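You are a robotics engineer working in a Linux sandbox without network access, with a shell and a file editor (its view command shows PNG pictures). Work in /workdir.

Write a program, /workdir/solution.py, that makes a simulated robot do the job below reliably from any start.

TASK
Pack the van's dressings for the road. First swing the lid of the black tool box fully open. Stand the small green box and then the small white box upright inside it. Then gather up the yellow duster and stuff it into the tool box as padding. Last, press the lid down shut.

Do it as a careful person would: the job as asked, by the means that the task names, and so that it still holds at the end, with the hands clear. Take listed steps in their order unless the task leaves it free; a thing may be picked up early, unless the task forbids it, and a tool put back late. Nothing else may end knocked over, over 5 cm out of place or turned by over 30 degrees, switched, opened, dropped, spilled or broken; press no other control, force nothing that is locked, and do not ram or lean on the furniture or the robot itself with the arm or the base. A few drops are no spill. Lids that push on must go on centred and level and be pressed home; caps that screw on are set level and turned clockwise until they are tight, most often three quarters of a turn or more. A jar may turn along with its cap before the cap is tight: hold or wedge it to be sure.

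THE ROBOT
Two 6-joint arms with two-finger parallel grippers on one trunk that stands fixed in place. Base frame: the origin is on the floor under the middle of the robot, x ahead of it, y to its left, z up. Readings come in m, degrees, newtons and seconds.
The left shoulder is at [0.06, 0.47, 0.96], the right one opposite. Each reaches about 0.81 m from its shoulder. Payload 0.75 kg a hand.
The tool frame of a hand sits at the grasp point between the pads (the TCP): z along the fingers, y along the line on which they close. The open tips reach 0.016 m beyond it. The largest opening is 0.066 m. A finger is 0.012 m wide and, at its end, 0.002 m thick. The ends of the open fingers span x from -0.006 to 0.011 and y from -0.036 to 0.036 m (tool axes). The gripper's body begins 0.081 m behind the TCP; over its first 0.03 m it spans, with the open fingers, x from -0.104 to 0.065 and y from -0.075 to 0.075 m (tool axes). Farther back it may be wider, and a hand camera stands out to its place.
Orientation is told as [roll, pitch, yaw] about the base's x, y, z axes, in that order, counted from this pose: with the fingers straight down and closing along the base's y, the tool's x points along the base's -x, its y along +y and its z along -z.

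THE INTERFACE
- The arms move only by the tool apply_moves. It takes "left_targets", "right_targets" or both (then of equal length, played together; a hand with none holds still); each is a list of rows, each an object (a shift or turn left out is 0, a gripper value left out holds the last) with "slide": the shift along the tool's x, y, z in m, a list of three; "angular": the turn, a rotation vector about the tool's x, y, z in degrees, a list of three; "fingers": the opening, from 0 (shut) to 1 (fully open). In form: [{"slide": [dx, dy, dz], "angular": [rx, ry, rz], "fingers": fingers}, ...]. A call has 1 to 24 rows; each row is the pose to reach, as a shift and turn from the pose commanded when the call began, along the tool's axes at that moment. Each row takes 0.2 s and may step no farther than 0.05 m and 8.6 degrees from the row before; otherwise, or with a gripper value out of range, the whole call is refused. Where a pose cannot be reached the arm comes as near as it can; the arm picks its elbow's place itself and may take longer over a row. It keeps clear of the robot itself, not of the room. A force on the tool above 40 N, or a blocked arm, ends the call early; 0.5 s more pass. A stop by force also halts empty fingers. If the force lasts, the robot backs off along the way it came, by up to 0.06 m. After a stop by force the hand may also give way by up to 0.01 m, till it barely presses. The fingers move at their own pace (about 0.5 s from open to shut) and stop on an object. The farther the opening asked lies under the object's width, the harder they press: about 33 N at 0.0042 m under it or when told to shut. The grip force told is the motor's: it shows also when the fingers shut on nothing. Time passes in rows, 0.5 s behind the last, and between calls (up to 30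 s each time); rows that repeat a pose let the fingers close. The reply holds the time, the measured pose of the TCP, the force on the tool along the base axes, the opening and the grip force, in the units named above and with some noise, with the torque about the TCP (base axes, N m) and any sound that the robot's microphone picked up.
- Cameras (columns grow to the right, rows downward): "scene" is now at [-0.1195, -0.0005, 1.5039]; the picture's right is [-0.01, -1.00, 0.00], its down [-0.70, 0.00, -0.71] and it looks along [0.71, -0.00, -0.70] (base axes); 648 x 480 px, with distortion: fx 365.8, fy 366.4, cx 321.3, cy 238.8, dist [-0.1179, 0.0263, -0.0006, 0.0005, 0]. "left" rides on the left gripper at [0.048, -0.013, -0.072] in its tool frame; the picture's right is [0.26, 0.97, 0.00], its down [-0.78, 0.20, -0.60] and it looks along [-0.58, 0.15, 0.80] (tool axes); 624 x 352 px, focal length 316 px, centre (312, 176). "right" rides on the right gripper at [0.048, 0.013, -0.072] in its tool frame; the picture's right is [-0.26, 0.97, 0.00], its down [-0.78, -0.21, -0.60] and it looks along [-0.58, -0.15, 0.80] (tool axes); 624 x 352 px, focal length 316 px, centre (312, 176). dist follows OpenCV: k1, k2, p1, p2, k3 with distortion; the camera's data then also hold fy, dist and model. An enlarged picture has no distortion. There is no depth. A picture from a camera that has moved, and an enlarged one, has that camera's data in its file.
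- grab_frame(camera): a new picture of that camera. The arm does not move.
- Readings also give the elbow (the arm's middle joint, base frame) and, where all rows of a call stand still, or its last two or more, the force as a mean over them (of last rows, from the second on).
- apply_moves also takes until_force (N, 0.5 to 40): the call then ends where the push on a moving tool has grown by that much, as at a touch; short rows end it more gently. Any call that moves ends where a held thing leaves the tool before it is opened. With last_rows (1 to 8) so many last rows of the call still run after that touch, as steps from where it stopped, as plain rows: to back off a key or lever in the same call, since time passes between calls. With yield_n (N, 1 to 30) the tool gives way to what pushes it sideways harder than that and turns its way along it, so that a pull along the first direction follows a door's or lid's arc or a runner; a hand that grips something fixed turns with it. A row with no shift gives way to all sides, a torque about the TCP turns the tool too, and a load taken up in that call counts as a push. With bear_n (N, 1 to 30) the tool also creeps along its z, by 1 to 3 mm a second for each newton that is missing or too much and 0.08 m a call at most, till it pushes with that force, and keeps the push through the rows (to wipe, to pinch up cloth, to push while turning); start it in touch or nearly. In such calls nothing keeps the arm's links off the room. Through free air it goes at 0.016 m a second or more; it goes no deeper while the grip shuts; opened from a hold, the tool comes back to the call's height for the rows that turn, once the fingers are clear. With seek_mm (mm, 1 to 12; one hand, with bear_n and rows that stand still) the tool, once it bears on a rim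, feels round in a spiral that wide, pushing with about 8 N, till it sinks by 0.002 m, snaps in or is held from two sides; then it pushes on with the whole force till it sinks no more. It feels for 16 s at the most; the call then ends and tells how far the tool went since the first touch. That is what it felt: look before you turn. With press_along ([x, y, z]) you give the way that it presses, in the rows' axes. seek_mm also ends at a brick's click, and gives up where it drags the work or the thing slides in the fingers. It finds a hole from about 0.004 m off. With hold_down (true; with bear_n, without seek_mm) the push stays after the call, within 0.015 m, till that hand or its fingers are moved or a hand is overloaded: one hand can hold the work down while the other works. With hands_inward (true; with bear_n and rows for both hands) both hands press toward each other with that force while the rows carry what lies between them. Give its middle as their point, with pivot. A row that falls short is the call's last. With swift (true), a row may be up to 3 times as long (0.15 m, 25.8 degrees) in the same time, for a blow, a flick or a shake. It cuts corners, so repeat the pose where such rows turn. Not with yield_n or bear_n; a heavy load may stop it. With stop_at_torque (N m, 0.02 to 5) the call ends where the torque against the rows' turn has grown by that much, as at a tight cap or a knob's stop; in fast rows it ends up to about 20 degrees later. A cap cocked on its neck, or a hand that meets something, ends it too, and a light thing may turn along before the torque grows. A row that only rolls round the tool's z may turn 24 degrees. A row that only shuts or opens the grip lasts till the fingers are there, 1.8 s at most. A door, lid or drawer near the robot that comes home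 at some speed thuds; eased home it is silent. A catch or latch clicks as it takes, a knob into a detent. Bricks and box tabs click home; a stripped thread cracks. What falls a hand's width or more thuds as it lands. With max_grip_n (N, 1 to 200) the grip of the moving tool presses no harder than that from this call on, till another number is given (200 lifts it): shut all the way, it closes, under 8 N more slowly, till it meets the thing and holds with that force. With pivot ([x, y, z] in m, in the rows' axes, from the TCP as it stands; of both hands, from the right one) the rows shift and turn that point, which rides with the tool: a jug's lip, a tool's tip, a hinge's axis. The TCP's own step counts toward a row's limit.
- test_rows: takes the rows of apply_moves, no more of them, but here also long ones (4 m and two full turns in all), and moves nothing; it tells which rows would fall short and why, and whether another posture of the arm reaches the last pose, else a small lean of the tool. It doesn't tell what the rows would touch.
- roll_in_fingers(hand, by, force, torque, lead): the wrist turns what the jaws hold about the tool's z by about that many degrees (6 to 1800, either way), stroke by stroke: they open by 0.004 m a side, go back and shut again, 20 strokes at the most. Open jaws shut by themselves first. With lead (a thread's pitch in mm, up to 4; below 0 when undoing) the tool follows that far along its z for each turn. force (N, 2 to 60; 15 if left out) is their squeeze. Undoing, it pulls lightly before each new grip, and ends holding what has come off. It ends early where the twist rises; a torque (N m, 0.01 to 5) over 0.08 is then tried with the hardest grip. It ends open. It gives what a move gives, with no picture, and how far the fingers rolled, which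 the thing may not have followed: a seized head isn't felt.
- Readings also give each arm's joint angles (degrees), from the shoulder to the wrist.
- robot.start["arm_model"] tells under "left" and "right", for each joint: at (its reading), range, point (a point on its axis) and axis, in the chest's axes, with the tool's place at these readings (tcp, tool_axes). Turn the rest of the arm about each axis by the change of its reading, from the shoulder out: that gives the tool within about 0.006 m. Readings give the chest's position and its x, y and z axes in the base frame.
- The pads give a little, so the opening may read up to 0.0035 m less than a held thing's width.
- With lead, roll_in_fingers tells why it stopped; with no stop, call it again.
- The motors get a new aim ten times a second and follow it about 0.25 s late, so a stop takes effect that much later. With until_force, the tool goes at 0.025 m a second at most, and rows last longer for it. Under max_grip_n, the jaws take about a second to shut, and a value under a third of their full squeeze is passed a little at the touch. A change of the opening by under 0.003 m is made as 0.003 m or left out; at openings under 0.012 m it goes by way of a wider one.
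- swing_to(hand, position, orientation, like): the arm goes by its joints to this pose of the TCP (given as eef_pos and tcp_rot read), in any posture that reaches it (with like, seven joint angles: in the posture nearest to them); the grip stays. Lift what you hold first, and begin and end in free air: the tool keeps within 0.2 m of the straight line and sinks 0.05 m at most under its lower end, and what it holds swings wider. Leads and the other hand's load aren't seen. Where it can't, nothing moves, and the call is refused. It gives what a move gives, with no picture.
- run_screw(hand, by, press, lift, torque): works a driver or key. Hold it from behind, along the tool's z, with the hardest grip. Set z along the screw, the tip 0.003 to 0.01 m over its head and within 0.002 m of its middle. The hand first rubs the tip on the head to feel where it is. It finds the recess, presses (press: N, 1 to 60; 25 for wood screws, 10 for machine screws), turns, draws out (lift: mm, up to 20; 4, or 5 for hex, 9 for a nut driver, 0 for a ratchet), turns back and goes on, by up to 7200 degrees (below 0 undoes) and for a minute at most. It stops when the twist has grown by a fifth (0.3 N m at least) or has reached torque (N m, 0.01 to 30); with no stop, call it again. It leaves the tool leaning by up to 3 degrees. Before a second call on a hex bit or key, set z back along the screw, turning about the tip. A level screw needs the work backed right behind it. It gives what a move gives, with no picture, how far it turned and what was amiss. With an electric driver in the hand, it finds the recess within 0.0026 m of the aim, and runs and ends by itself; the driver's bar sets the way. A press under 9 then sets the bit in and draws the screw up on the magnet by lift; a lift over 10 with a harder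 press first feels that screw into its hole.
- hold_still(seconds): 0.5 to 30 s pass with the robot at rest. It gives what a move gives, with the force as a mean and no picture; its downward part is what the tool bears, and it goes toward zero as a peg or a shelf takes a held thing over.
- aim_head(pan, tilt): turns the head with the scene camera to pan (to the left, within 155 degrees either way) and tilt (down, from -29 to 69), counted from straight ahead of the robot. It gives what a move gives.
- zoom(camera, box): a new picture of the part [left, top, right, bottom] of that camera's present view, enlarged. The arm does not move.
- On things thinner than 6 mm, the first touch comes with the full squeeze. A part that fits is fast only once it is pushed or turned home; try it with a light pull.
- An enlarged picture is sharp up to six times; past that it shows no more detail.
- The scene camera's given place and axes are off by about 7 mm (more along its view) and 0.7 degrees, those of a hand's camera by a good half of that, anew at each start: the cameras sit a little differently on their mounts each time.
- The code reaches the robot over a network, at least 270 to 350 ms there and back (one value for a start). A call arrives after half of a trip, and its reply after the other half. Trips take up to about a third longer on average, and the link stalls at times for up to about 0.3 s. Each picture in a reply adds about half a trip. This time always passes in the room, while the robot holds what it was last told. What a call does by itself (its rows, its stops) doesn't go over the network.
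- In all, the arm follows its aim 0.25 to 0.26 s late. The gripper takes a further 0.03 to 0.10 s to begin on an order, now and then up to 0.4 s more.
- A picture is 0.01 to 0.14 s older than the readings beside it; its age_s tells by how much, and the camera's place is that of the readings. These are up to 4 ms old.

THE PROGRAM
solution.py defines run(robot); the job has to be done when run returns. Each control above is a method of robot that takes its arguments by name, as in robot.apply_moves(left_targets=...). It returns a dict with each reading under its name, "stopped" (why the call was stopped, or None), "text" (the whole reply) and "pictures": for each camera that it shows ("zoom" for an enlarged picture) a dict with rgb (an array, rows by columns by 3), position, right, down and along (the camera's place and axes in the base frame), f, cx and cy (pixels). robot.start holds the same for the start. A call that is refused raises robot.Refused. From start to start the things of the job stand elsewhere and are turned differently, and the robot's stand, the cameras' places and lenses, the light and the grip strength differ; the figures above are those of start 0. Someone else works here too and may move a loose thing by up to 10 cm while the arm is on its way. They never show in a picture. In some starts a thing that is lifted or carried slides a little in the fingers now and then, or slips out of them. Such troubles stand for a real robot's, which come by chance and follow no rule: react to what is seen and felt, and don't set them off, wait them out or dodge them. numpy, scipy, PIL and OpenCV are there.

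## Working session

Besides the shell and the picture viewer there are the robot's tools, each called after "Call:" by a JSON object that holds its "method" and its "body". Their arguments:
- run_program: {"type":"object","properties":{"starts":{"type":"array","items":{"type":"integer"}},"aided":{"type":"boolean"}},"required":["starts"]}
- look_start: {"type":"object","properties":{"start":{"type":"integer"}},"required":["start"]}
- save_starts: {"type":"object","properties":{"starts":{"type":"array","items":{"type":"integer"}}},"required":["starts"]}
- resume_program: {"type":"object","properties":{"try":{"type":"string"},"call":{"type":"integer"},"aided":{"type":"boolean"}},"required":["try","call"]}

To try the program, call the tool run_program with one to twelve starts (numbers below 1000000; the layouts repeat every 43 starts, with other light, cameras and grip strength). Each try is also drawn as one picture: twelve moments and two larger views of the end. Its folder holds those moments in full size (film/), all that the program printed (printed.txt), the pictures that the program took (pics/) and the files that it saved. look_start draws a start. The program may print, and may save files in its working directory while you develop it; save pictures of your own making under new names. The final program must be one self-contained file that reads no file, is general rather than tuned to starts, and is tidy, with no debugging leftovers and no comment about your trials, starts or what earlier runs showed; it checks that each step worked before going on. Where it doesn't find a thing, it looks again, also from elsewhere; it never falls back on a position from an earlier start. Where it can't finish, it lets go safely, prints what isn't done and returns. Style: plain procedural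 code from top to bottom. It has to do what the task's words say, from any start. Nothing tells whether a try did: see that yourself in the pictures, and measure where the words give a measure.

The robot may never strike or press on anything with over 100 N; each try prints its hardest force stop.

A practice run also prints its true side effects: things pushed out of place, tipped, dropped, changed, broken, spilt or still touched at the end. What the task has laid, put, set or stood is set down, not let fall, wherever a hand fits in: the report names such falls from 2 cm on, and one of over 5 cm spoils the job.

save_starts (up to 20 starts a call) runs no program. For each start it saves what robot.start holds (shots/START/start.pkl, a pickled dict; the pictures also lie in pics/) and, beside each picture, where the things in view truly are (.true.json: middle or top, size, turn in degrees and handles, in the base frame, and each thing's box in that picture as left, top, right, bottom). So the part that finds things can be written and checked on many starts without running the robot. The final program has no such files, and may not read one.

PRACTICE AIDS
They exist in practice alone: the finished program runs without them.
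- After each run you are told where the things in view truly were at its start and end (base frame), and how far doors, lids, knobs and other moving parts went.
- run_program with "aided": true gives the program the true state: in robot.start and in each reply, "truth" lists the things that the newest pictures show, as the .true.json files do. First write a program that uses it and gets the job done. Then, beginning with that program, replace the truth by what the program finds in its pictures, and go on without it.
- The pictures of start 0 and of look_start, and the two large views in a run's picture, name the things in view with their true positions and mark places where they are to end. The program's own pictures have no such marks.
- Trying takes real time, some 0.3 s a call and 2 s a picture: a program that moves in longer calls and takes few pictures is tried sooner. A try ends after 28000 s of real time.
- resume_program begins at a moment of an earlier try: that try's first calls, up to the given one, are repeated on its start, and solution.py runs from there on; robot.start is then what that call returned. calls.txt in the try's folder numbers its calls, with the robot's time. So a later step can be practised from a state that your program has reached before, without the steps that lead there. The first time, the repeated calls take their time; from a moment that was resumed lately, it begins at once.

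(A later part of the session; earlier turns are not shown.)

View /tmp/s.jpg

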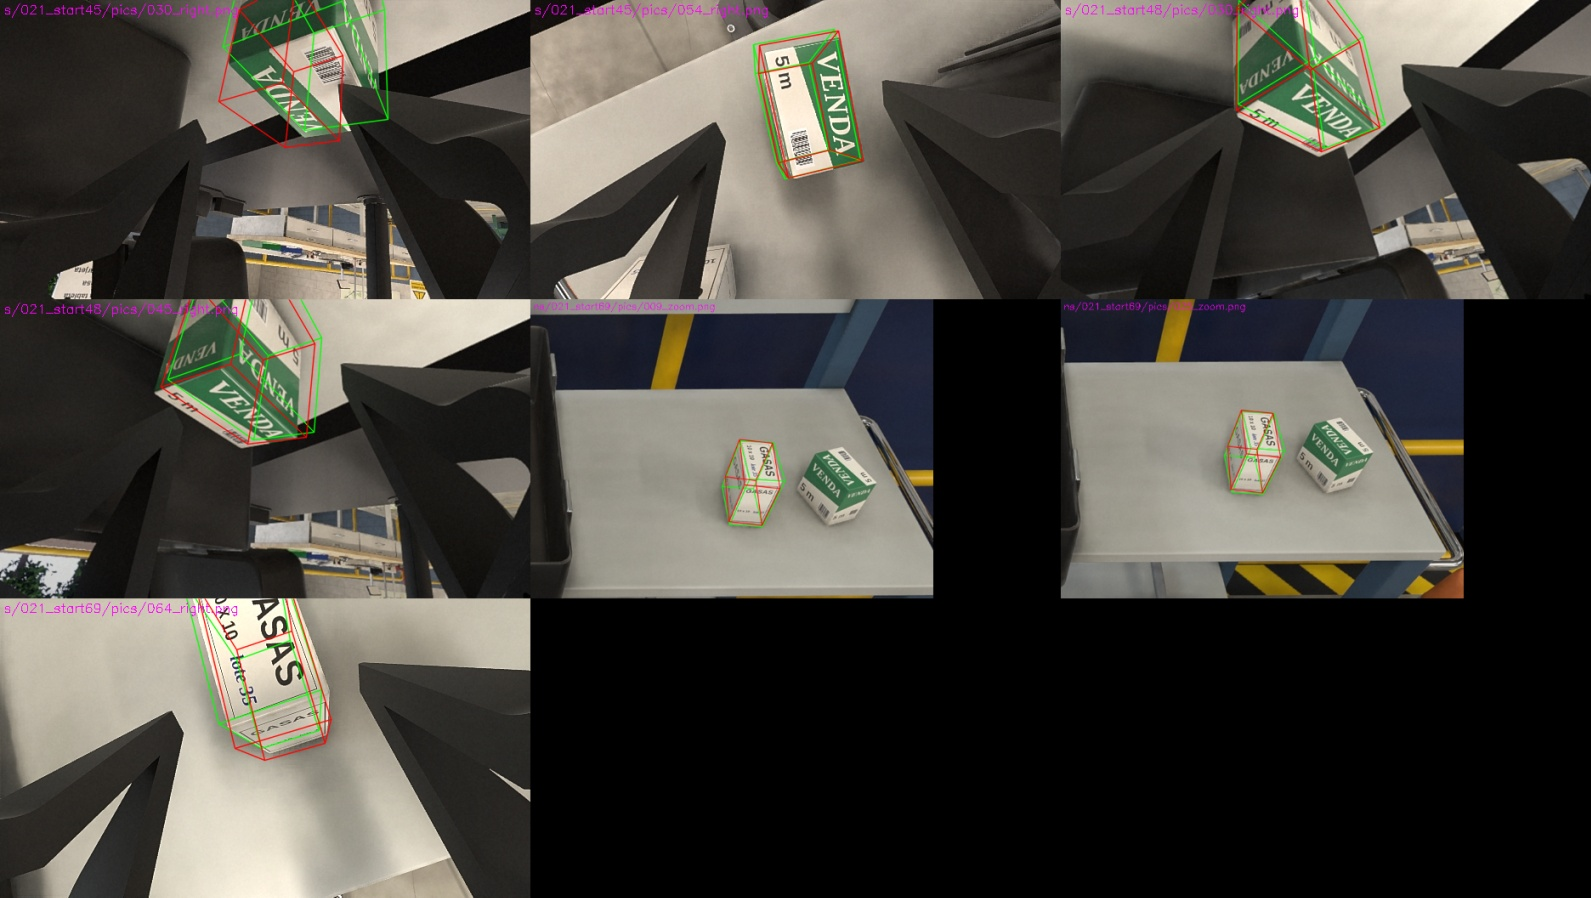

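```bash
cd /workdir; wc -l src/*.py; cat src/a_head.py src/b_geom.py src/c_path.py
```

```text
   53 src/a_head.py
  228 src/b_geom.py
   72 src/c_path.py
  145 src/d_move.py
  298 src/e_plan.py
  383 src/f_see.py
  373 src/g_steps.py
 1552 total
"""Pack the van's dressings: open the tool box, stand two cartons in it, add the duster, shut it.

Lengths are in metres and angles in radians. A pose is a pair (position, axes) in the base frame.
The tool box's own frame has x along its length and y towards its hinge. A point of the lid is
given as (along the hinge, out from the hinge, up from the lid's rim).
"""
import functools
import itertools

import cv2
import numpy as np
from scipy import ndimage
from scipy.spatial.transform import Rotation

rad = np.radians
UP = np.array([0.0, 0.0, 1.0])
FINGERS_DOWN = np.diag([-1.0, 1.0, -1.0])

TABLE_Z = 0.88
TABLE_DEPTH = 0.365
BOX_HALF = np.array([0.197, 0.1])
BOX_HEIGHT = 0.123
BOX_FLOOR = 0.004
HINGE = np.array([0.0, 0.106, 0.124])
LID_REACH = 0.207
LID_DEPTH = 0.05
LID_OPEN = rad(105)
LID_POISED = rad(67)
LID_HELD = rad(72)
LID_FALLS = rad(52)
CARTONS = {"green": np.array([0.066, 0.04, 0.065]), "white": np.array([0.066, 0.04, 0.08])}

SHOULDER = {"left": np.array([0.06, 0.47, 0.96]), "right": np.array([0.06, -0.47, 0.96])}
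OTHER = {"left": "right", "right": "left"}
UPPER_ARM = np.array([0.06, 0.0, 0.3])
FOREARM = 0.3
HAND = 0.2
TIP = 0.016
WIDEST = 0.066
DECK_Z = 0.833
DECK_MIDDLE = np.array([-0.0315, 0.0, DECK_Z - 0.001])
DECK_HALF = np.array([0.2095, 0.602, 0.001])
MOUNT_ERROR = np.array([0.007, 0.007, 0.007, 0.012, 0.012, 0.012])
HOME = rad([0, -19.3, 91, 0, 109, 0])
EYE = np.array([0.048, 0.0, -0.072])
SIGHT = np.array([-0.4, 0.0, 0.917])
LOOK = (0.02, 0, -0.065)
JOINT_LOW = rad([-110, -60, 24, -150, 14, -166])
JOINT_HIGH = rad([110, 62, 152, 150, 118, 166])


class Failed(Exception):
    """A step that cannot be finished."""


# ---------------------------------------------------------------- geometry

def turn(axis, angle):
    """Rotation matrices about x (0), y (1) or z (2), for one angle or an array of them."""
    angle = np.asarray(angle, float)
    i, j = (axis + 1) % 3, (axis + 2) % 3
    m = np.zeros(angle.shape + (3, 3))
    m[..., axis, axis] = 1
    m[..., i, i] = m[..., j, j] = np.cos(angle)
    m[..., j, i] = np.sin(angle)
    m[..., i, j] = -np.sin(angle)
    return m


def apply(axes, vectors):
    return (axes @ np.asarray(vectors, float)[..., None])[..., 0]


def grid(*values):
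    """All combinations of the values, one flat array for each argument."""
    return [v.ravel() for v in np.meshgrid(*values, indexing="ij")]


def tool_axes(heading, tilt, roll=0.0):
    """Fingers tilted from straight down towards a heading, then rolled about their own line."""
    return turn(2, heading) @ turn(1, -np.asarray(tilt)) @ FINGERS_DOWN @ turn(2, roll)


def ground(x):
    """The height of what a thing at this x stands on: the robot's deck or the table."""
    return np.where(x < DECK_MIDDLE[0] + DECK_HALF[0], DECK_Z, TABLE_Z)


def box_pose(box):
    return np.array([box[0], box[1], TABLE_Z]), turn(2, box[2])


def box_point(box, points):
    origin, axes = box_pose(box)
    return origin + apply(axes, points)


def in_box_frame(box, points):
    origin, axes = box_pose(box)
    return (points - origin) @ axes


def in_box(box, points, margin=0.0):
    return np.all(np.abs(in_box_frame(box, points)[..., :2]) < BOX_HALF + margin, -1)


def lid_pose(box, angle):
    """The hinge's middle and the lid's axes; the second axis runs from the hinge to the front."""
    return box_point(box, HINGE), turn(2, box[2]) @ turn(0, -np.asarray(angle)) @ turn(2, np.pi)


def lid_point(box, angle, points):
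    origin, axes = lid_pose(box, angle)
    return origin + apply(axes, points)


# ---------------------------------------------------------------- the arms

def link_poses(side, q):
    """Poses of upper arm, forearm, lower forearm, wrist and tool for rows of joint angles."""
    upper = turn(2, q[..., 0]) @ turn(1, q[..., 1])
    fore = upper @ turn(1, q[..., 2] - np.pi / 2)
    lower = fore @ turn(0, q[..., 3])
    wrist = lower @ turn(1, q[..., 4])
    tool = wrist @ turn(0, q[..., 5]) @ turn(1, np.pi / 2)
    elbow = SHOULDER[side] + upper @ UPPER_ARM
    centre = elbow + FOREARM * fore[..., 0]
    shoulder = np.broadcast_to(SHOULDER[side], elbow.shape)
    return [(shoulder, upper), (elbow, fore), (centre, lower), (centre, wrist),
            (centre + HAND * tool[..., 2], tool)]


def tool_pose(side, q):
    return link_poses(side, np.asarray(q))[-1]


def joints_for(side, position, axes):
    """Elbow-up joint angles for tool poses; out of reach, the elbow comes out beyond its limit."""
    arm = position - HAND * axes[..., 2] - SHOULDER[side]
    out, up = np.hypot(arm[..., 0], arm[..., 1]), arm[..., 2]
    length = np.linalg.norm(UPPER_ARM)
    span = np.minimum(np.hypot(out, up), length + FOREARM)
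    rise = np.arctan2(up, out) + np.arccos(
        np.clip((length ** 2 + span ** 2 - FOREARM ** 2) / (2 * length * span), -1, 1))
    slope = np.arctan2(up - length * np.sin(rise), out - length * np.cos(rise))
    waist = np.arctan2(arm[..., 1], arm[..., 0])
    shoulder = np.arctan2(UPPER_ARM[2], UPPER_ARM[0]) - rise
    m = np.swapaxes(turn(2, waist) @ turn(1, -slope), -1, -2) @ axes @ turn(1, -np.pi / 2)
    return np.stack([waist, shoulder, np.pi / 2 - shoulder - slope,
                     np.arctan2(m[..., 1, 0], -m[..., 2, 0]), np.arccos(np.clip(m[..., 0, 0], -1, 1)),
                     np.arctan2(m[..., 0, 1], m[..., 0, 2])], -1)


def within_limits(q):
    bracket_on_forearm = (np.abs(q[..., 5]) > rad(105)) & (q[..., 4] > rad(100))
    return np.all((q > JOINT_LOW) & (q < JOINT_HIGH), -1) & ~bracket_on_forearm


def finger_balls(opening):
    """Balls (x, y, z, radius) in the tool frame that cover both fingers."""
    slices = [(0.002, 0.001, 0.012, 0.004), (0.005, 0.003, 0.002, 0.005), (0.008, 0.006, -0.011, 0.007),
              (0.011, 0.011, -0.026, 0.009), (0.015, 0.019, -0.046, 0.012), (0.012, 0.02, -0.067, 0.012)]
    return np.array([(0.001 + a * x, b * (opening / 2 + y), z, r)
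                     for x, y, z, r in slices for a in (-1, 1) for b in (-1, 1)])


LINK_BALLS = [
    np.array([(0, 0, z, 0.026) for z in (0.14, 0.18, 0.22)]
             + [(x, y, 0.29, 0.034) for x in (0.0, 0.045) for y in (-0.022, 0.022)]),
    np.array([(x, y, 0, 0.029) for x in (0.02, 0.055) for y in (-0.022, 0.022)]
             + [(x, 0, 0, 0.024) for x in (0.09, 0.115, 0.14, 0.165, 0.19)]),
    np.array([(x, y, 0, 0.026) for x in (-0.078, -0.052, -0.026, 0.0) for y in (-0.016, 0.016)]),
    np.array([(x, y, 0, 0.024) for x in (0.025, 0.05) for y in (-0.014, 0.014)]),
    np.array([(x * (0.021 - 0.18 * abs(y)), y, -0.092, 0.013)
              for x in (-1, 1) for y in (-0.064, -0.043, -0.021, 0.0, 0.021, 0.043, 0.064)]
             + [(0.054, -0.014, -0.08, 0.014), (0.054, 0.014, -0.08, 0.014), (-0.012, 0, -0.12, 0.028),
                (-0.058, 0, -0.132, 0.016), (-0.092, 0, -0.122, 0.03)])]


def arm_balls(side, q, opening, load=None):
    """Centres and radii of the balls that cover the arm, then the fingers, then any load."""
    poses = link_poses(side, q)
    parts = list(zip(poses, LINK_BALLS))
    if opening is not None:
        parts.append((poses[-1], finger_balls(opening)))
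    if load is not None:
        parts.append(((poses[-1][0], np.eye(3)) if load["hangs"] else poses[-1], load["balls"]))
    centres = [p[..., None, :] + balls[:, :3] @ np.swapaxes(axes, -1, -2) for (p, axes), balls in parts]
    return np.concatenate(centres, -2), np.concatenate([balls[:, 3] for _, balls in parts])


# ---------------------------------------------------------------- obstacles

def block(pose, low, high):
    """A cuboid as (centre, axes, half size), from two opposite corners in a frame."""
    low, high = np.array(low, float), np.array(high, float)
    return pose[0] + pose[1] @ (low + high) / 2, pose[1], np.abs(high - low) / 2


def room_blocks(world):
    """The table, the pegboard with its hooks and what hangs on them, and the robot's own trunk."""
    base = (np.zeros(3), np.eye(3))
    back = world["back"]
    return [block(base, (back - TABLE_DEPTH, -2, 0), (2, 2, TABLE_Z)),
            block(base, (back - 0.014, -2, TABLE_Z + 0.21), (2, 2, 3)),
            block(base, (back - 0.08, -2, TABLE_Z + 0.4), (2, -0.1, 3)),
            block(base, (back - 0.08, -2, TABLE_Z + 0.46), (2, 2, 3)),
            block(base, (back + 0.01, -2, 0), (2, 2, 3)),
            block(base, (-1, -0.15, 0), (-0.03, 0.15, 3))]


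def tub_blocks(box):
    pose = box_pose(box)
    x, y = BOX_HALF
    return ([block(pose, (s * (x - 0.008), -y, 0), (s * x, y, BOX_HEIGHT)) for s in (-1, 1)]
            + [block(pose, (-x, s * (y - 0.008), 0), (x, s * (y + 0.003), BOX_HEIGHT)) for s in (-1, 1)])


def lid_blocks(box, angle, hollow=False):
    """The lid's shell (or just its top and front), its carrying handle and its two latch plates."""
    pose = lid_pose(box, angle)
    x = BOX_HALF[0]
    shell = [(0.003, LID_DEPTH - 0.005), (LID_REACH - 0.006, 0)] if hollow else [(0.003, 0)]
    return ([block(pose, (-x, y, z), (x, LID_REACH, LID_DEPTH)) for y, z in shell]
            + [block(pose, (-0.07, 0.095, LID_DEPTH), (0.07, 0.117, LID_DEPTH + 0.033))]
            + [block(pose, (s * 0.09, LID_REACH, -0.013), (s * 0.135, LID_REACH + 0.005, 0.025)) for s in (-1, 1)])


def arm_blocks(side, q):
    return [block(pose, (balls[:, :3] - balls[:, 3:]).min(0), (balls[:, :3] + balls[:, 3:]).max(0))
            for pose, balls in zip(link_poses(side, q), LINK_BALLS)]


def upright(carton):
    return carton["axes"][2, 2] > 0.9


def carton_block(carton):
    return carton["centre"], carton["axes"], carton["size"] / 2


def carton_balls(size):
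    """Balls that fill a carton, about its middle."""
    return np.array([(*(np.array(corner) * (size / 2 - 0.009)), 0.011)
                     for corner in itertools.product((-1, 0, 1), (-1, 1), (-1, 0, 1))])


def obstacles(world, without=()):
    blocks = room_blocks(world)
    if "tub" not in without:
        blocks += tub_blocks(world["box"])
    if "lid" not in without:
        blocks += lid_blocks(world["box"], world["lid"])
    return blocks + [carton_block(c) for name, c in world["cartons"].items() if name not in without]


def distance_to(blocks, centres, radii):
    """The least gap between any ball and any block, for each row of balls."""
    centres = centres.astype(np.float32)
    gaps = np.full(centres.shape[:-1], 9, np.float32)
    for middle, axes, half in blocks:
        d = np.abs((centres - np.float32(middle)) @ np.float32(axes)) - np.float32(half)
        deepest = np.maximum(np.maximum(d[..., 0], d[..., 1]), d[..., 2])
        np.maximum(d, 0, out=d)
        np.minimum(gaps, np.sqrt(np.einsum("...i,...i", d, d)) + np.minimum(deepest, 0), out=gaps)
    return (gaps - radii).min(-1)


def clearance(side, q, blocks, opening, load=None):
    """Free room round the arm for rows of joint angles; -1 where the joints are out of range."""
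    q = np.atleast_2d(q)
    room = np.full(len(q), -1.0)
    good = np.flatnonzero(within_limits(q))
    for i in range(0, len(good), 500):
        rows = good[i:i + 500]
        centres, radii = arm_balls(side, q[rows], opening, load)
        hand = slice(len(LINK_BALLS[0]) + len(LINK_BALLS[1]), None)
        own_base = np.linalg.norm(centres[:, hand] - SHOULDER[side], axis=-1) - radii[hand] - 0.1
        room[rows] = np.min([distance_to(blocks, centres, radii), own_base.min(-1),
                             (centres[..., 2] - radii).min(-1) - DECK_Z], 0)
    return room


# ---------------------------------------------------------------- paths

LEVER = np.array([0.5, 0.5, 0.35, 0.15, 0.2, 0.15])


def stride(a, b):
    """About how far the hand travels between two sets of joint angles."""
    return np.linalg.norm((a - b) * LEVER, axis=-1)


def between(a, b, step):
    return np.linspace(a, b, int(np.ceil(stride(a, b) / step)) + 1)[1:]


def grow_trees(start, goal, free, rng, tries):
    """Join two postures by growing a random tree from each; None if they do not meet."""
    trees = [[[start]], [[goal]]]
    for i in range(tries):
        target = start + rng.uniform() * (goal - start) + rng.normal(size=6) * rad([18, 22, 22, 35, 28, 35])
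        target = np.clip(target, JOINT_LOW + 0.02, JOINT_HIGH - 0.02)
        ends = {}
        for k in (i % 2, 1 - i % 2):
            branch = trees[k][np.argmin(stride(np.array([b[-1] for b in trees[k]]), target))]
            steps = between(branch[-1], target, 0.012)
            passed = int(np.cumprod(free(steps)).sum())
            if passed == 0:
                break
            trees[k] += [branch + [steps[n]] for n in range(passed - 1, -1, -6)]
            ends[k] = branch + [steps[passed - 1]]
            target = steps[passed - 1]
            if len(ends) == 2 and passed == len(steps):
                return ends[0] + ends[1][-2::-1]
    return None


def shorten(path, free, rng):
    for _ in range(40):
        dense = np.vstack([path[:1]] + [between(a, b, 0.02) for a, b in zip(path, path[1:])])
        i, j = np.sort(rng.choice(len(dense), 2, replace=False))
        if free(between(dense[i], dense[j], 0.012)).all():
            path = list(dense[:i + 1]) + list(dense[j:])
    return path


def plan_path(start, goal, room, least=0.005):
    """Postures from start to goal with as wide a berth as can be found, or None."""
    rng = np.random.default_rng(0)
    at_start, at_goal = room(np.array([start, goal])) - 0.003
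    for margin in (0.04, 0.028, 0.019, 0.012, 0.005):
        if margin < least:
            break

        def free(q):
            need = np.minimum(at_start + 0.15 * stride(q, start), at_goal + 0.15 * stride(q, goal))
            return room(q) >= np.minimum(need, margin)

        if stride(start, goal) < 0.005 or free(between(start, goal, 0.012)).all():
            return [start, goal]
        path = grow_trees(start, goal, free, rng, 250)
        if path is not None:
            return shorten(path, free, rng)
    return None


def straight(side, a, b, step=0.008):
    """Postures that carry the tool along a straight line from pose a to pose b."""
    spin = Rotation.from_matrix(a[1].T @ b[1]).as_rotvec()
    count = int(np.ceil(max(np.linalg.norm(b[0] - a[0]) / step, np.linalg.norm(spin) / rad(3), 1)))
    t = np.linspace(0, 1, count + 1)[:, None]
    return joints_for(side, a[0] + t * (b[0] - a[0]), a[1] @ Rotation.from_rotvec(t * spin).as_matrix())
```

```bash
cd /workdir; cat src/d_move.py src/e_plan.py
```

```text
# ---------------------------------------------------------------- moving

def call(job, control, **arguments):
    reply = getattr(job["robot"], control)(**arguments)
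    job["clicked"] |= "click" in reply["text"]
    if "t" in reply:
        job["reply"] = reply
    return reply


def reading_signs(side):
    return np.array([1, 1, 1, 1, 1, 1] if side == "right" else [-1, 1, 1, -1, 1, -1])


def joints_now(job, side):
    return rad(np.delete(job["reply"][side + "_joint angles"], 2)) * reading_signs(side)


def pose_now(job, side):
    return tool_pose(side, joints_now(job, side))


def grip_width(job, side):
    return job["reply"][side + "_grip_width"]


def lead(side, q, slack):
    """How far a command has to run ahead of each joint, against friction and the arm's weight."""
    reach = np.linalg.norm((tool_pose(side, q)[0] - SHOULDER[side])[:2])
    return rad(slack * [0.2, 0.4 + reach, 0.55, 0.1, 0.3, 0.1] - [0, 2.5 * reach, 0, 0, 0, 0])


def take_over(job, side):
    """Command the posture that the arm is in, so that later rows count from a known pose."""
    arm = job[side]
    q = joints_now(job, side)
    arm.update(q=q, slack=np.zeros(6), trim=np.zeros(6), sent=q + lead(side, q, np.zeros(6)))
    position, axes = tool_pose(side, arm["sent"])
    try:
        call(job, "swing_to", hand=side, position=position.tolist(),
             orientation=Rotation.from_matrix(axes @ FINGERS_DOWN).as_euler("xyz", degrees=True).tolist(),
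             like=list(job["reply"][side + "_joint angles"]))
    except job["robot"].Refused:
        arm["sent"] = q


def rows_to(job, side, commands):
    origin, axes = tool_pose(side, job[side]["sent"])
    positions, turns = tool_pose(side, commands)
    spins = Rotation.from_matrix(axes.T @ turns).as_rotvec(degrees=True)
    return [{"slide": slide.tolist(), "angular": spin.tolist(), "fingers": job[side]["opening"] / WIDEST}
            for slide, spin in zip((positions - origin) @ axes, spins)]


def send(job, side, commands, **options):
    """Play joint commands as rows. False if the arm was stopped or fell short."""
    arm = job[side]
    rows = []
    for command in commands:
        last = rows[-1] if rows else arm["sent"]
        (p0, a0), (p1, a1) = tool_pose(side, last), tool_pose(side, command)
        parts = max(np.linalg.norm(p1 - p0) / 0.045, Rotation.from_matrix(a0.T @ a1).magnitude() / rad(7.8), 1)
        rows += list(np.linspace(last, command, int(np.ceil(parts)) + 1)[1:])
    for i in range(0, len(rows), 24):
        batch = np.array(rows[i:i + 24])
        reply = call(job, "apply_moves", **{side + "_targets": rows_to(job, side, batch)}, **options)
        arm["sent"] = batch[-1]
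        if reply["stopped"] or "out of reach" in reply["text"]:
            take_over(job, side)
            return False
    return True


def follow(job, side, path, pace=0.03, **options):
    """Move through the postures, about `pace` for each row."""
    arm = job[side]
    path = np.vstack([arm["q"], path])
    along = np.concatenate([[0], np.cumsum(stride(path[1:], path[:-1]))])
    marks = np.linspace(0, along[-1], int(along[-1] / pace) + 2)[1:]
    commands = []
    for q in np.stack([np.interp(marks, along, joint) for joint in path.T], -1):
        arm["slack"] = np.clip(arm["slack"] + (q - arm["q"]) / rad(0.4), -1, 1)
        arm["trim"] = arm["trim"] * np.exp(-stride(q, arm["q"]) / 0.2)
        arm["q"] = q
        commands.append(q + lead(side, q, arm["slack"]) + arm["trim"])
    return send(job, side, commands + commands[-1:], **options)


def lag(job, side):
    return np.linalg.norm(pose_now(job, side)[0] - tool_pose(side, job[side]["q"])[0])


def settle(job, side, within=0.003):
    """Take out what is left between the wanted and the measured posture."""
    arm = job[side]
    for _ in range(3):
        if lag(job, side) < within:
            return
        miss = arm["q"] - joints_now(job, side)
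        way = np.sign(miss) * (np.abs(miss) * LEVER > 0.0012)
        arm["trim"] = arm["trim"] + np.clip(miss, -0.02, 0.02) * (way * arm["slack"] > 0.9)
        arm["slack"] = np.where(way != 0, way, arm["slack"])
        send(job, side, [arm["q"] + lead(side, arm["q"], arm["slack"]) + arm["trim"]] * 2)


def slide_through(job, side, poses, pace=0.025, **options):
    """Carry the tool from pose to pose on straight lines, without a halt."""
    poses = [tool_pose(side, job[side]["q"])] + list(poses)
    path = np.vstack([straight(side, a, b) for a, b in zip(poses, poses[1:])])
    usable = np.all((path > JOINT_LOW - rad(6)) & (path < JOINT_HIGH + rad(4)), -1)
    usable[1:] &= stride(path[1:], path[:-1]) < 0.1
    count = int(np.cumprod(usable).sum())
    return count > 1 and follow(job, side, path[1:count], pace, **options) and count == len(path)


def pressing(job, side, way, force):
    """The options that make a move push along a direction with that force."""
    return {"bear_n": force, "press_along": (way @ tool_pose(side, job[side]["sent"])[1]).tolist()}


def bear(job, side, way, force, rows, **options):
    """Creep along a direction till the tool pushes with that force."""
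    return send(job, side, [job[side]["sent"]] * rows, **pressing(job, side, way, force), **options)


def reach(job, side, pose, pace=0.025):
    """Slide to a pose, also past a stop that the joints' friction causes. False if the tool is held back."""
    return any(slide_through(job, side, [pose], pace) for _ in range(3)) and lag(job, side) < 0.012


def set_fingers(job, side, opening, **options):
    job[side]["opening"] = opening
    return send(job, side, [job[side]["sent"]] * 2, **options)


def travel(job, side, goal, blocks=None, load=None, pace=0.045):
    """Go to a posture by a way that clears everything."""
    blocks = (blocks or obstacles(job)) + arm_blocks(OTHER[side], job[OTHER[side]]["q"])
    opening = grip_width(job, side)
    path = plan_path(job[side]["q"], goal, lambda q: clearance(side, q, blocks, opening, load))
    if path is None:
        raise Failed(f"the {side} arm has no clear way")
    return follow(job, side, np.array(path), pace)


# ---------------------------------------------------------------- choosing poses

HEADINGS = rad(np.arange(-180, 180, 15))
ROLLS = rad([0, 90, 180, 270])
RELEASE = 0.056


def shifted(pose, shift=(0, 0, 0), own=(0, 0, 0)):
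    """A pose moved along the base's axes and along its own."""
    return pose[0] + shift + apply(pose[1], own), pose[1]


def reachable(side, stages):
    """Postures for stages of (poses, obstacles, opening), and which candidates the arm can follow."""
    postures = np.array([joints_for(side, *poses) for poses, _, _ in stages])
    return postures, within_limits(postures).all(0) & (np.abs(np.diff(postures, axis=0)) < rad(45)).all((0, 2))


def room_along(side, stages, postures):
    room = np.ones(postures.shape[1])
    for q, (_, blocks, opening) in zip(postures, stages):
        alive = room > -0.02
        room[alive] = np.minimum(room[alive], clearance(side, q[alive], blocks, opening))
    return room


def worth(room, ample):
    return np.minimum(room, ample) + 2 * np.minimum(room - 0.012, 0)


def fits(job, plan):
    """Whether a plan has room enough; after failed tries, a graze is put up with."""
    return plan["room"] >= -min(job["variety"], 0.006)


def choose(job, stages, poses, cost, ample, sides=("left", "right")):
    """The arm and the series of poses with the most room (up to ample) for the least cost."""
    best = {"score": -1.0, "room": -1.0}
    for side in sides:
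        postures, usable = reachable(side, stages)
        total = cost + 0.0005 * np.abs(postures[0] - HOME)[:, 3:].sum(-1)
        total += 0.02 * np.maximum(rad([50, 35]) - postures[..., [2, 4]].min(0), 0).sum(-1)
        total += job["variety"] * job["random"].random(len(total))
        order = np.flatnonzero(usable)[np.argsort(total[usable])]
        for rows in np.split(order, range(400, len(order), 400)):
            if len(rows) == 0 or ample - total[rows[0]] <= best["score"]:
                break
            room = room_along(side, stages, postures[:, rows])
            score = worth(room, ample) - total[rows]
            if score.max() > best["score"]:
                k = rows[np.argmax(score)]
                best = {"side": side, "score": score.max(), "room": room[np.argmax(score)], "index": k,
                        "poses": [(p[k], axes[k]) for p, axes in poses]}
    return best


def plan_look(job, point, unlike=()):
    """A pose from which a hand's camera looks steeply down on a point, past the tool box,
    and along another line of sight than those given."""
    distance, heading, tilt, roll = grid([0.18, 0.23, 0.28], HEADINGS, rad(np.arange(0, 76, 15)), ROLLS)
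    axes = tool_axes(heading, tilt, roll)
    sight = apply(axes, SIGHT)
    pose = (point - distance[:, None] * sight - apply(axes, EYE), axes)
    ray = point - np.linspace(0.03, 0.18, 8)[:, None] * sight[:, None]
    gap = distance_to(tub_blocks(job["box"]) + lid_blocks(job["box"], job["lid"]), ray, 0)
    cost = 0.02 * np.abs(np.arccos(-sight[:, 2]) - rad(20)) + 0.5 * np.maximum(0.04 - gap, 0) + 0.05 * distance
    cost += sum(0.05 * np.maximum(0.5 - np.linalg.norm(sight - other, axis=-1), 0) for other in unlike)
    return choose(job, [(pose, obstacles(job), WIDEST)], [pose], cost, 0.03)


def against_lid(box, angle, spots, axes, opens, gap=0.0):
    """Tool poses in which the shut fingers lie against the lid, from inside or from outside."""
    origin, frame = lid_pose(box, angle)
    balls = finger_balls(0.0)
    tcp = spots - TIP * (frame.T @ axes)[..., 2]
    x, y, z = np.moveaxis(tcp[:, None] + balls[:, :3] @ np.swapaxes(frame.T @ axes, -1, -2), -1, 0)
    radius = balls[:, 3]
    inset = np.minimum(BOX_HALF[0] - np.abs(x), LID_REACH - y)
    if opens:
        face = np.where((inset > radius + 0.008) & (gap == 0), LID_DEPTH - 0.005, -gap)
        shift = np.where(inset > -radius / 2, face - radius - z, np.inf).min(-1)
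    else:
        shift = np.where(inset > -radius / 2, LID_DEPTH + gap + radius - z, -np.inf).max(-1)
    return origin + apply(frame, tcp + shift[:, None] * UP), axes


def plan_lid_push(job, angles, holder=None):
    """Shut fingers, well inside the lid's sweep, that push it through these angles, clear of an arm that holds it."""
    opens = angles[-1] > angles[0]
    x, y, gap, heading, tilt, roll = grid([-0.165, -0.12, 0.12, 0.165], [0.09, 0.12, 0.15, 0.18], [0.016, 0.032],
                                          HEADINGS, rad(np.arange(0, 121, 15)), rad(np.arange(0, 360, 45)))
    spots, axes = np.stack([x, y, 0 * x], -1), tool_axes(heading, tilt, roll)
    poses = [against_lid(job["box"], angles[0], spots, axes, opens, gap[:, None])]
    stages = [(poses[0], obstacles(job) + (arm_blocks(holder, job[holder]["q"]) if holder else []), 0.0)]
    for angle in angles:
        poses.append(against_lid(job["box"], angle, spots, axes, opens))
        stages += [(poses[-1], obstacles({**job, "lid": angle}), None), (poses[-1], obstacles(job, ["lid"]), 0.0)]
    hinge, frame = lid_pose(job["box"], np.mean(angles))
    radius = np.linalg.norm(np.cross(shifted(poses[0], own=(0, 0, TIP))[0] - hinge, frame[:, 0]), axis=-1)
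    cost = 0.004 * (1 - np.abs(axes[..., 2] @ frame[:, 2])) + 0.05 * (0.18 - y) + 3 * np.maximum(radius - 0.188, 0)
    return choose(job, stages, poses, cost, 0.03, [OTHER[holder]] if holder else SHOULDER)


def plan_lid_pinch(job, side):
    """A pinch on the lid's side wall that turns it almost to its balance, for the other hand to get behind it."""
    y, skew, tilt, along, roll = grid([0.15, 0.165], rad([-20, -10, 0, 10, 20]), rad(np.arange(50, 91, 10)),
                                      [0, 0.5, 1], [0, np.pi])
    end = np.sign((SHOULDER[side] - SHOULDER[OTHER[side]]) @ lid_pose(job["box"], 0)[1][:, 0])
    spots = np.stack([end * (BOX_HALF[0] - 0.002) + 0 * y, y, 0.008 + 0 * y], -1)
    angles = np.linspace(job["lid"], LID_HELD, 3)
    poses = [(lid_point(job["box"], angle, spots),
              tool_axes(job["box"][2] + np.pi / 2 + skew, tilt + along * (job["lid"] - angle), roll))
             for angle in angles]
    poses = [shifted(poses[0], own=(0, 0, -0.07))] + poses + [shifted(poses[-1], -0.005 * UP, (0, 0, -0.06))]
    stages = [(poses[0], obstacles(job), RELEASE), (poses[-1], obstacles({**job, "lid": LID_HELD}), RELEASE)]
    for angle, pose in zip(angles, poses[1:]):
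        stages += [(pose, obstacles({**job, "lid": angle}), None),
                   (pose, obstacles(job, ["lid"]) + lid_blocks(job["box"], angle, hollow=True), 0.004)]
    plan = choose(job, stages, poses, 0.02 * np.abs(skew) + 0.15 * (0.165 - y) + 0.01 * (1 - along), 0.018, [side])
    if "poses" in plan:
        holding = {**job, "lid": LID_HELD, side: {"q": joints_for(side, *plan["poses"][-2])}}
        push = plan_lid_push(holding, [LID_HELD, LID_FALLS], side)
        plan.update(score=plan["score"] + push["score"], room=min(plan["room"], push["room"]))
    return plan


def plan_lid_press(job):
    """Shut fingertips, as upright as may be, on the front of the lowered lid."""
    x, heading, tilt, roll = grid(np.linspace(-0.15, 0.15, 7), HEADINGS, rad(np.arange(0, 61, 7.5)), ROLLS)
    touch = shifted((lid_point(job["box"], job["lid"], np.stack([x, 0.172 + 0 * x, LID_DEPTH + 0 * x], -1)),
                     tool_axes(heading, tilt, roll)), own=(0, 0, -TIP))
    poses = [shifted(touch, 0.035 * UP), touch]
    stages = [(poses[0], obstacles(job), 0.0), (shifted(touch, -0.02 * UP), obstacles(job), None)]
    return choose(job, stages, poses, 0.015 * tilt + 0.02 * np.abs(x), ample=0.015)


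def plan_box_shift(job, distance):
    """Shut fingertips at the wall that faces the robot, which slide the box that far along x."""
    heading, tilt, roll = grid(HEADINGS, rad(np.arange(0, 76, 7.5)), ROLLS)
    way, towards = np.sign(distance), -box_pose(job["box"])[1][0, :2]
    reach = np.min((BOX_HALF - 0.004 + 0.008 * way) / np.maximum(np.abs(towards), 1e-6))
    tips = np.tile(box_point(job["box"], [*(towards * reach), BOX_HEIGHT - 0.025]), (len(tilt), 1))
    touch = shifted((tips, tool_axes(heading, tilt, roll)), own=(0, 0, -TIP))
    poses = [shifted(touch, shift) for shift in ((-0.035 * way, 0, 0.05), (-0.035 * way, 0, 0), (distance, 0, 0))]
    moved = {**job, "box": job["box"] + (distance, 0, 0)}
    stages = [(poses[0], obstacles(job), 0.0), (poses[1], obstacles(job), 0.0), (poses[2], obstacles(moved), None),
              (shifted(poses[2], (-0.015 * way, 0, 0)), obstacles(moved), 0.0)]
    return choose(job, stages, poses, 0.01 * np.abs(touch[1][:, 0, 2]) + 0.003 * tilt, ample=0.012)


def carton_grips():
    """Ways to hold a carton, as poses from the middle of its top, and what each costs."""
    tilt, roll, along, depth = grid(rad(np.arange(-60, 61, 15)), [0, np.pi], [-0.017, 0, 0.017], [0.005, 0.016])
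    cost = 0.15 * np.abs(along) + 0.4 * (0.016 - depth) + 0.003 * tilt ** 2
    return np.stack([along, 0 * along, -depth], -1), tool_axes(0 * tilt, tilt, roll), cost


def grip_poses(tops, frames, points, axes):
    return tops + apply(frames, points), frames @ axes


def carton_top(carton):
    return carton["centre"] + carton["axes"][:, 2] * carton["size"][2] / 2


def rate_picks(job, side, name):
    """For each grip: the best score for picking the carton up with it, and how to go about it."""
    carton = job["cartons"][name]
    points, axes, grip_cost = carton_grips()
    grip, lean, twist = grid(np.arange(len(points)), rad([0, -8, 8, -16, 16]), rad([0, -10, 10, -20, 20]))
    slanted = turn(2, twist) @ turn(0, lean) @ axes[grip]
    pose = grip_poses(carton_top(carton), carton["axes"], points[grip], slanted)
    openings = np.array([WIDEST, RELEASE])
    rooms = np.full((len(grip), 2), -1.0)
    for k, opening in enumerate(openings):
        stages = [(p, obstacles(job, [name]), opening)
                  for p in (shifted(pose, own=LOOK), pose, shifted(pose, 0.04 * UP))]
        postures, usable = reachable(side, stages)
        rooms[usable, k] = room_along(side, stages, postures[:, usable])
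    eye_height = shifted(pose, own=EYE + LOOK)[0][:, 2] - carton_top(carton)[2]
    cost = grip_cost[grip] + 0.02 * np.abs(lean) + 0.012 * np.abs(twist) + 0.15 * np.maximum(0.05 - eye_height, 0)
    cost = cost[:, None] + 0.5 * (WIDEST - openings)
    score = (worth(rooms, 0.02) - cost).reshape(len(points), -1)
    best = np.argmax(score, 1) + np.arange(len(points)) * score.shape[1]
    return [{"side": side, "score": score.flat[k], "room": rooms.flat[k], "opening": openings[k % 2],
             "point": points[grip[k // 2]], "axes": slanted[k // 2], "held": axes[grip[k // 2]]} for k in best]


def box_spots(job, name):
    """Places for a carton on the box's floor, towards the chosen end: tops, frames and costs."""
    x, y, yaw = grid(np.linspace(-0.063, 0.147, 11), np.linspace(-0.051, 0.051, 7), HEADINGS)
    tops = box_point(job["box"], np.stack([job["end"] * x, y, 0 * x + BOX_FLOOR + CARTONS[name][2]], -1))
    frames = turn(2, job["box"][2] + yaw)
    balls = carton_balls(CARTONS[name])
    centres = (tops - UP * (CARTONS[name][2] / 2 - 0.03))[:, None] + balls[:, :3] @ np.swapaxes(frames, -1, -2)
    gap = distance_to(obstacles(job, [name]), centres, balls[:, 3])
    others = [carton_block(carton) for other, carton in job["cartons"].items() if other != name]
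    gap = np.minimum(gap, distance_to(others, centres, balls[:, 3]) - 0.01)
    cost = 0.07 * (0.147 - x) + 0.6 * np.maximum(0.02 - gap, 0)
    return tops[gap > 0.008], frames[gap > 0.008], cost[gap > 0.008]


def deck_spots(name, side, grip):
    """Places on the robot's own deck from which this arm can take a carton with this grip."""
    y, yaw = grid([-0.1, 0.0, 0.1], HEADINGS)
    tops, frames = np.stack([0.07 + 0 * y, y, 0 * y + DECK_Z + CARTONS[name][2]], -1), turn(2, yaw)
    pose = grip_poses(tops, frames, grip["point"], grip["held"])
    stages = [(shifted(pose, own=LOOK), [], WIDEST), (pose, [], WIDEST), (shifted(pose, 0.04 * UP), [], WIDEST)]
    postures, usable = reachable(side, stages)
    cost = 0.03 * ~usable + 0.002 * np.abs(postures[1] - HOME)[:, 3:].sum(-1)
    return tops, frames, cost - cost.min()


def plan_placing(job, side, name, spots, picks):
    """The best of these picks together with a spot to stand the carton on."""
    tops, frames, cost = spots
    pick, spot = grid(np.arange(len(picks)), np.arange(len(tops)))
    points, axes, scores = (np.array([p[key] for p in picks])[pick] for key in ("point", "held", "score"))
    pose = grip_poses(tops[spot], frames[spot], points, axes)
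    poses = [shifted(pose, h * UP) for h in (0.1, 0.05, 0)]
    plan = choose(job, [(p, obstacles(job, [name]), RELEASE) for p in poses], poses, cost[spot] - scores, 0.02, [side])
    if "index" in plan:
        k = plan["index"]
        plan.update(pick=picks[pick[k]], carton={"centre": tops[spot[k]] - UP * CARTONS[name][2] / 2,
                                                 "axes": frames[spot[k]], "size": CARTONS[name]})
    return plan


def plan_transfer(job, name):
    """How to get a carton into the box: straight, or by way of the deck for a new grip."""
    spots = box_spots(job, name)
    free = [{"score": -cost, "point": point, "held": axes} for point, axes, cost in zip(*carton_grips())]
    final = max((plan_placing(job, side, name, spots, free) for side in SHOULDER), key=lambda p: p["score"])
    plans = []
    for side in SHOULDER:
        picks = [pick for pick in rate_picks(job, side, name) if fits(job, pick)]
        if not picks or "pick" not in final:
            continue
        plan = plan_placing(job, side, name, spots, picks)
        plans.append({**plan, "ends": plan.get("carton")})
        if job["cartons"][name]["centre"][2] > TABLE_Z or not upright(job["cartons"][name]):
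            plan = plan_placing(job, side, name, deck_spots(name, final["side"], final["pick"]), picks)
            plans.append({**plan, "ends": final["carton"], "score": plan["score"] + final["score"] - 0.028})
    return max(plans, key=lambda plan: plan["score"], default={"score": -1.0, "room": -1.0})


def plan_duster_lift(job, side, point):
    """An upright pinch near a point of the duster, and a lift till the cloth hangs free."""
    dx, dy, yaw, tilt = grid([-0.02, 0, 0.02], [-0.02, 0, 0.02, 0.04], HEADINGS, rad([0, 15, 30, 45]))
    waist = np.arctan2(*(point - SHOULDER[side])[1::-1])
    tips = point + np.stack([dx, dy, 0 * dx], -1)
    poses = [(tips + (TIP + h) * UP, tool_axes(waist + 0 * yaw, t * tilt, yaw))
             for h, t in ((0.06, 0), (0, 0), (0.1, 0.2), (0.18, 0.6), (0.26, 1))]
    stages = [(pose, obstacles(job), opening) for pose, opening in zip(poses, (WIDEST, None, 0.0, 0.0, 0.0))]
    cost = 0.2 * np.hypot(dx, dy) + 0.004 * np.abs(np.sin(yaw)) + 0.002 * tilt
    return choose(job, stages, poses, cost, 0.02, [side])


def plan_duster_drop(job, side):
    """A way straight down into the free part of the box, deep enough to draw the cloth in."""
    x, low, heading, more, last, roll = grid(np.linspace(-0.125, 0.125, 11), [0.05, 0.08, 0.11, 0.14], HEADINGS,
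                                             rad([0, 20, 40, 60]), rad(np.arange(0, 76, 15)), ROLLS)
    foot = box_point(job["box"], np.stack([x, 0 * x, 0 * x], -1))
    poses = [(foot + (low + t * (0.35 - low))[:, None] * UP, tool_axes(heading, last + t * t * more, roll))
             for t in (1, 0.75, 0.5, 0.25, 0)]
    stages = [(pose, obstacles(job), 0.0) for pose in poses[:3]] + [(pose, obstacles(job), 0.03) for pose in poses[3:]]
    crowding = sum(np.maximum(0.11 - np.linalg.norm((foot - c["centre"])[:, :2], axis=-1), 0)
                   for c in job["cartons"].values())
    cost = 0.15 * crowding + 0.3 * np.maximum(np.abs(x) - 0.075, 0) + 0.15 * low + 0.002 * more
    return choose(job, stages, poses, cost, 0.02, [side])


def plan_tuck(job, point):
    """Shut fingertips that push the cloth down inside the wall over which it hangs at a point."""
    inset, low, heading, tilt, roll = grid([0.025, 0.04, 0.055], [0.02, 0.04, 0.06, 0.08], HEADINGS,
                                           rad(np.arange(0, 61, 15)), ROLLS)
    inner = BOX_HALF - inset[:, None]
    spots = np.clip(in_box_frame(job["box"], point)[:2], -inner, inner)
    axes = tool_axes(heading, tilt, roll)
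    poses = [shifted((box_point(job["box"], np.column_stack([spots, low + t * (0.17 - low)])), axes), own=(0, 0, -TIP))
             for t in (1, 0.5, 0)]
    return choose(job, [(pose, obstacles(job), 0.0) for pose in poses], poses, 0.3 * inset + 0.2 * low, 0.012)


def choose_end(job):
    """The end of the open box at which the cartons best stand, with the duster beside them."""
    scores = {}
    for end in (-1, 1):
        world = {**job, "end": end, "cartons": dict(job["cartons"])}
        scores[end] = 0
        for name in job["cartons"]:
            plan = plan_transfer(world, name)
            scores[end] += plan["score"]
            world["cartons"][name] = plan.get("ends") or world["cartons"][name]
        scores[end] += 0.5 * max(plan_duster_drop(world, "left")["score"], -0.02)
    return max(scores, key=scores.get)
```

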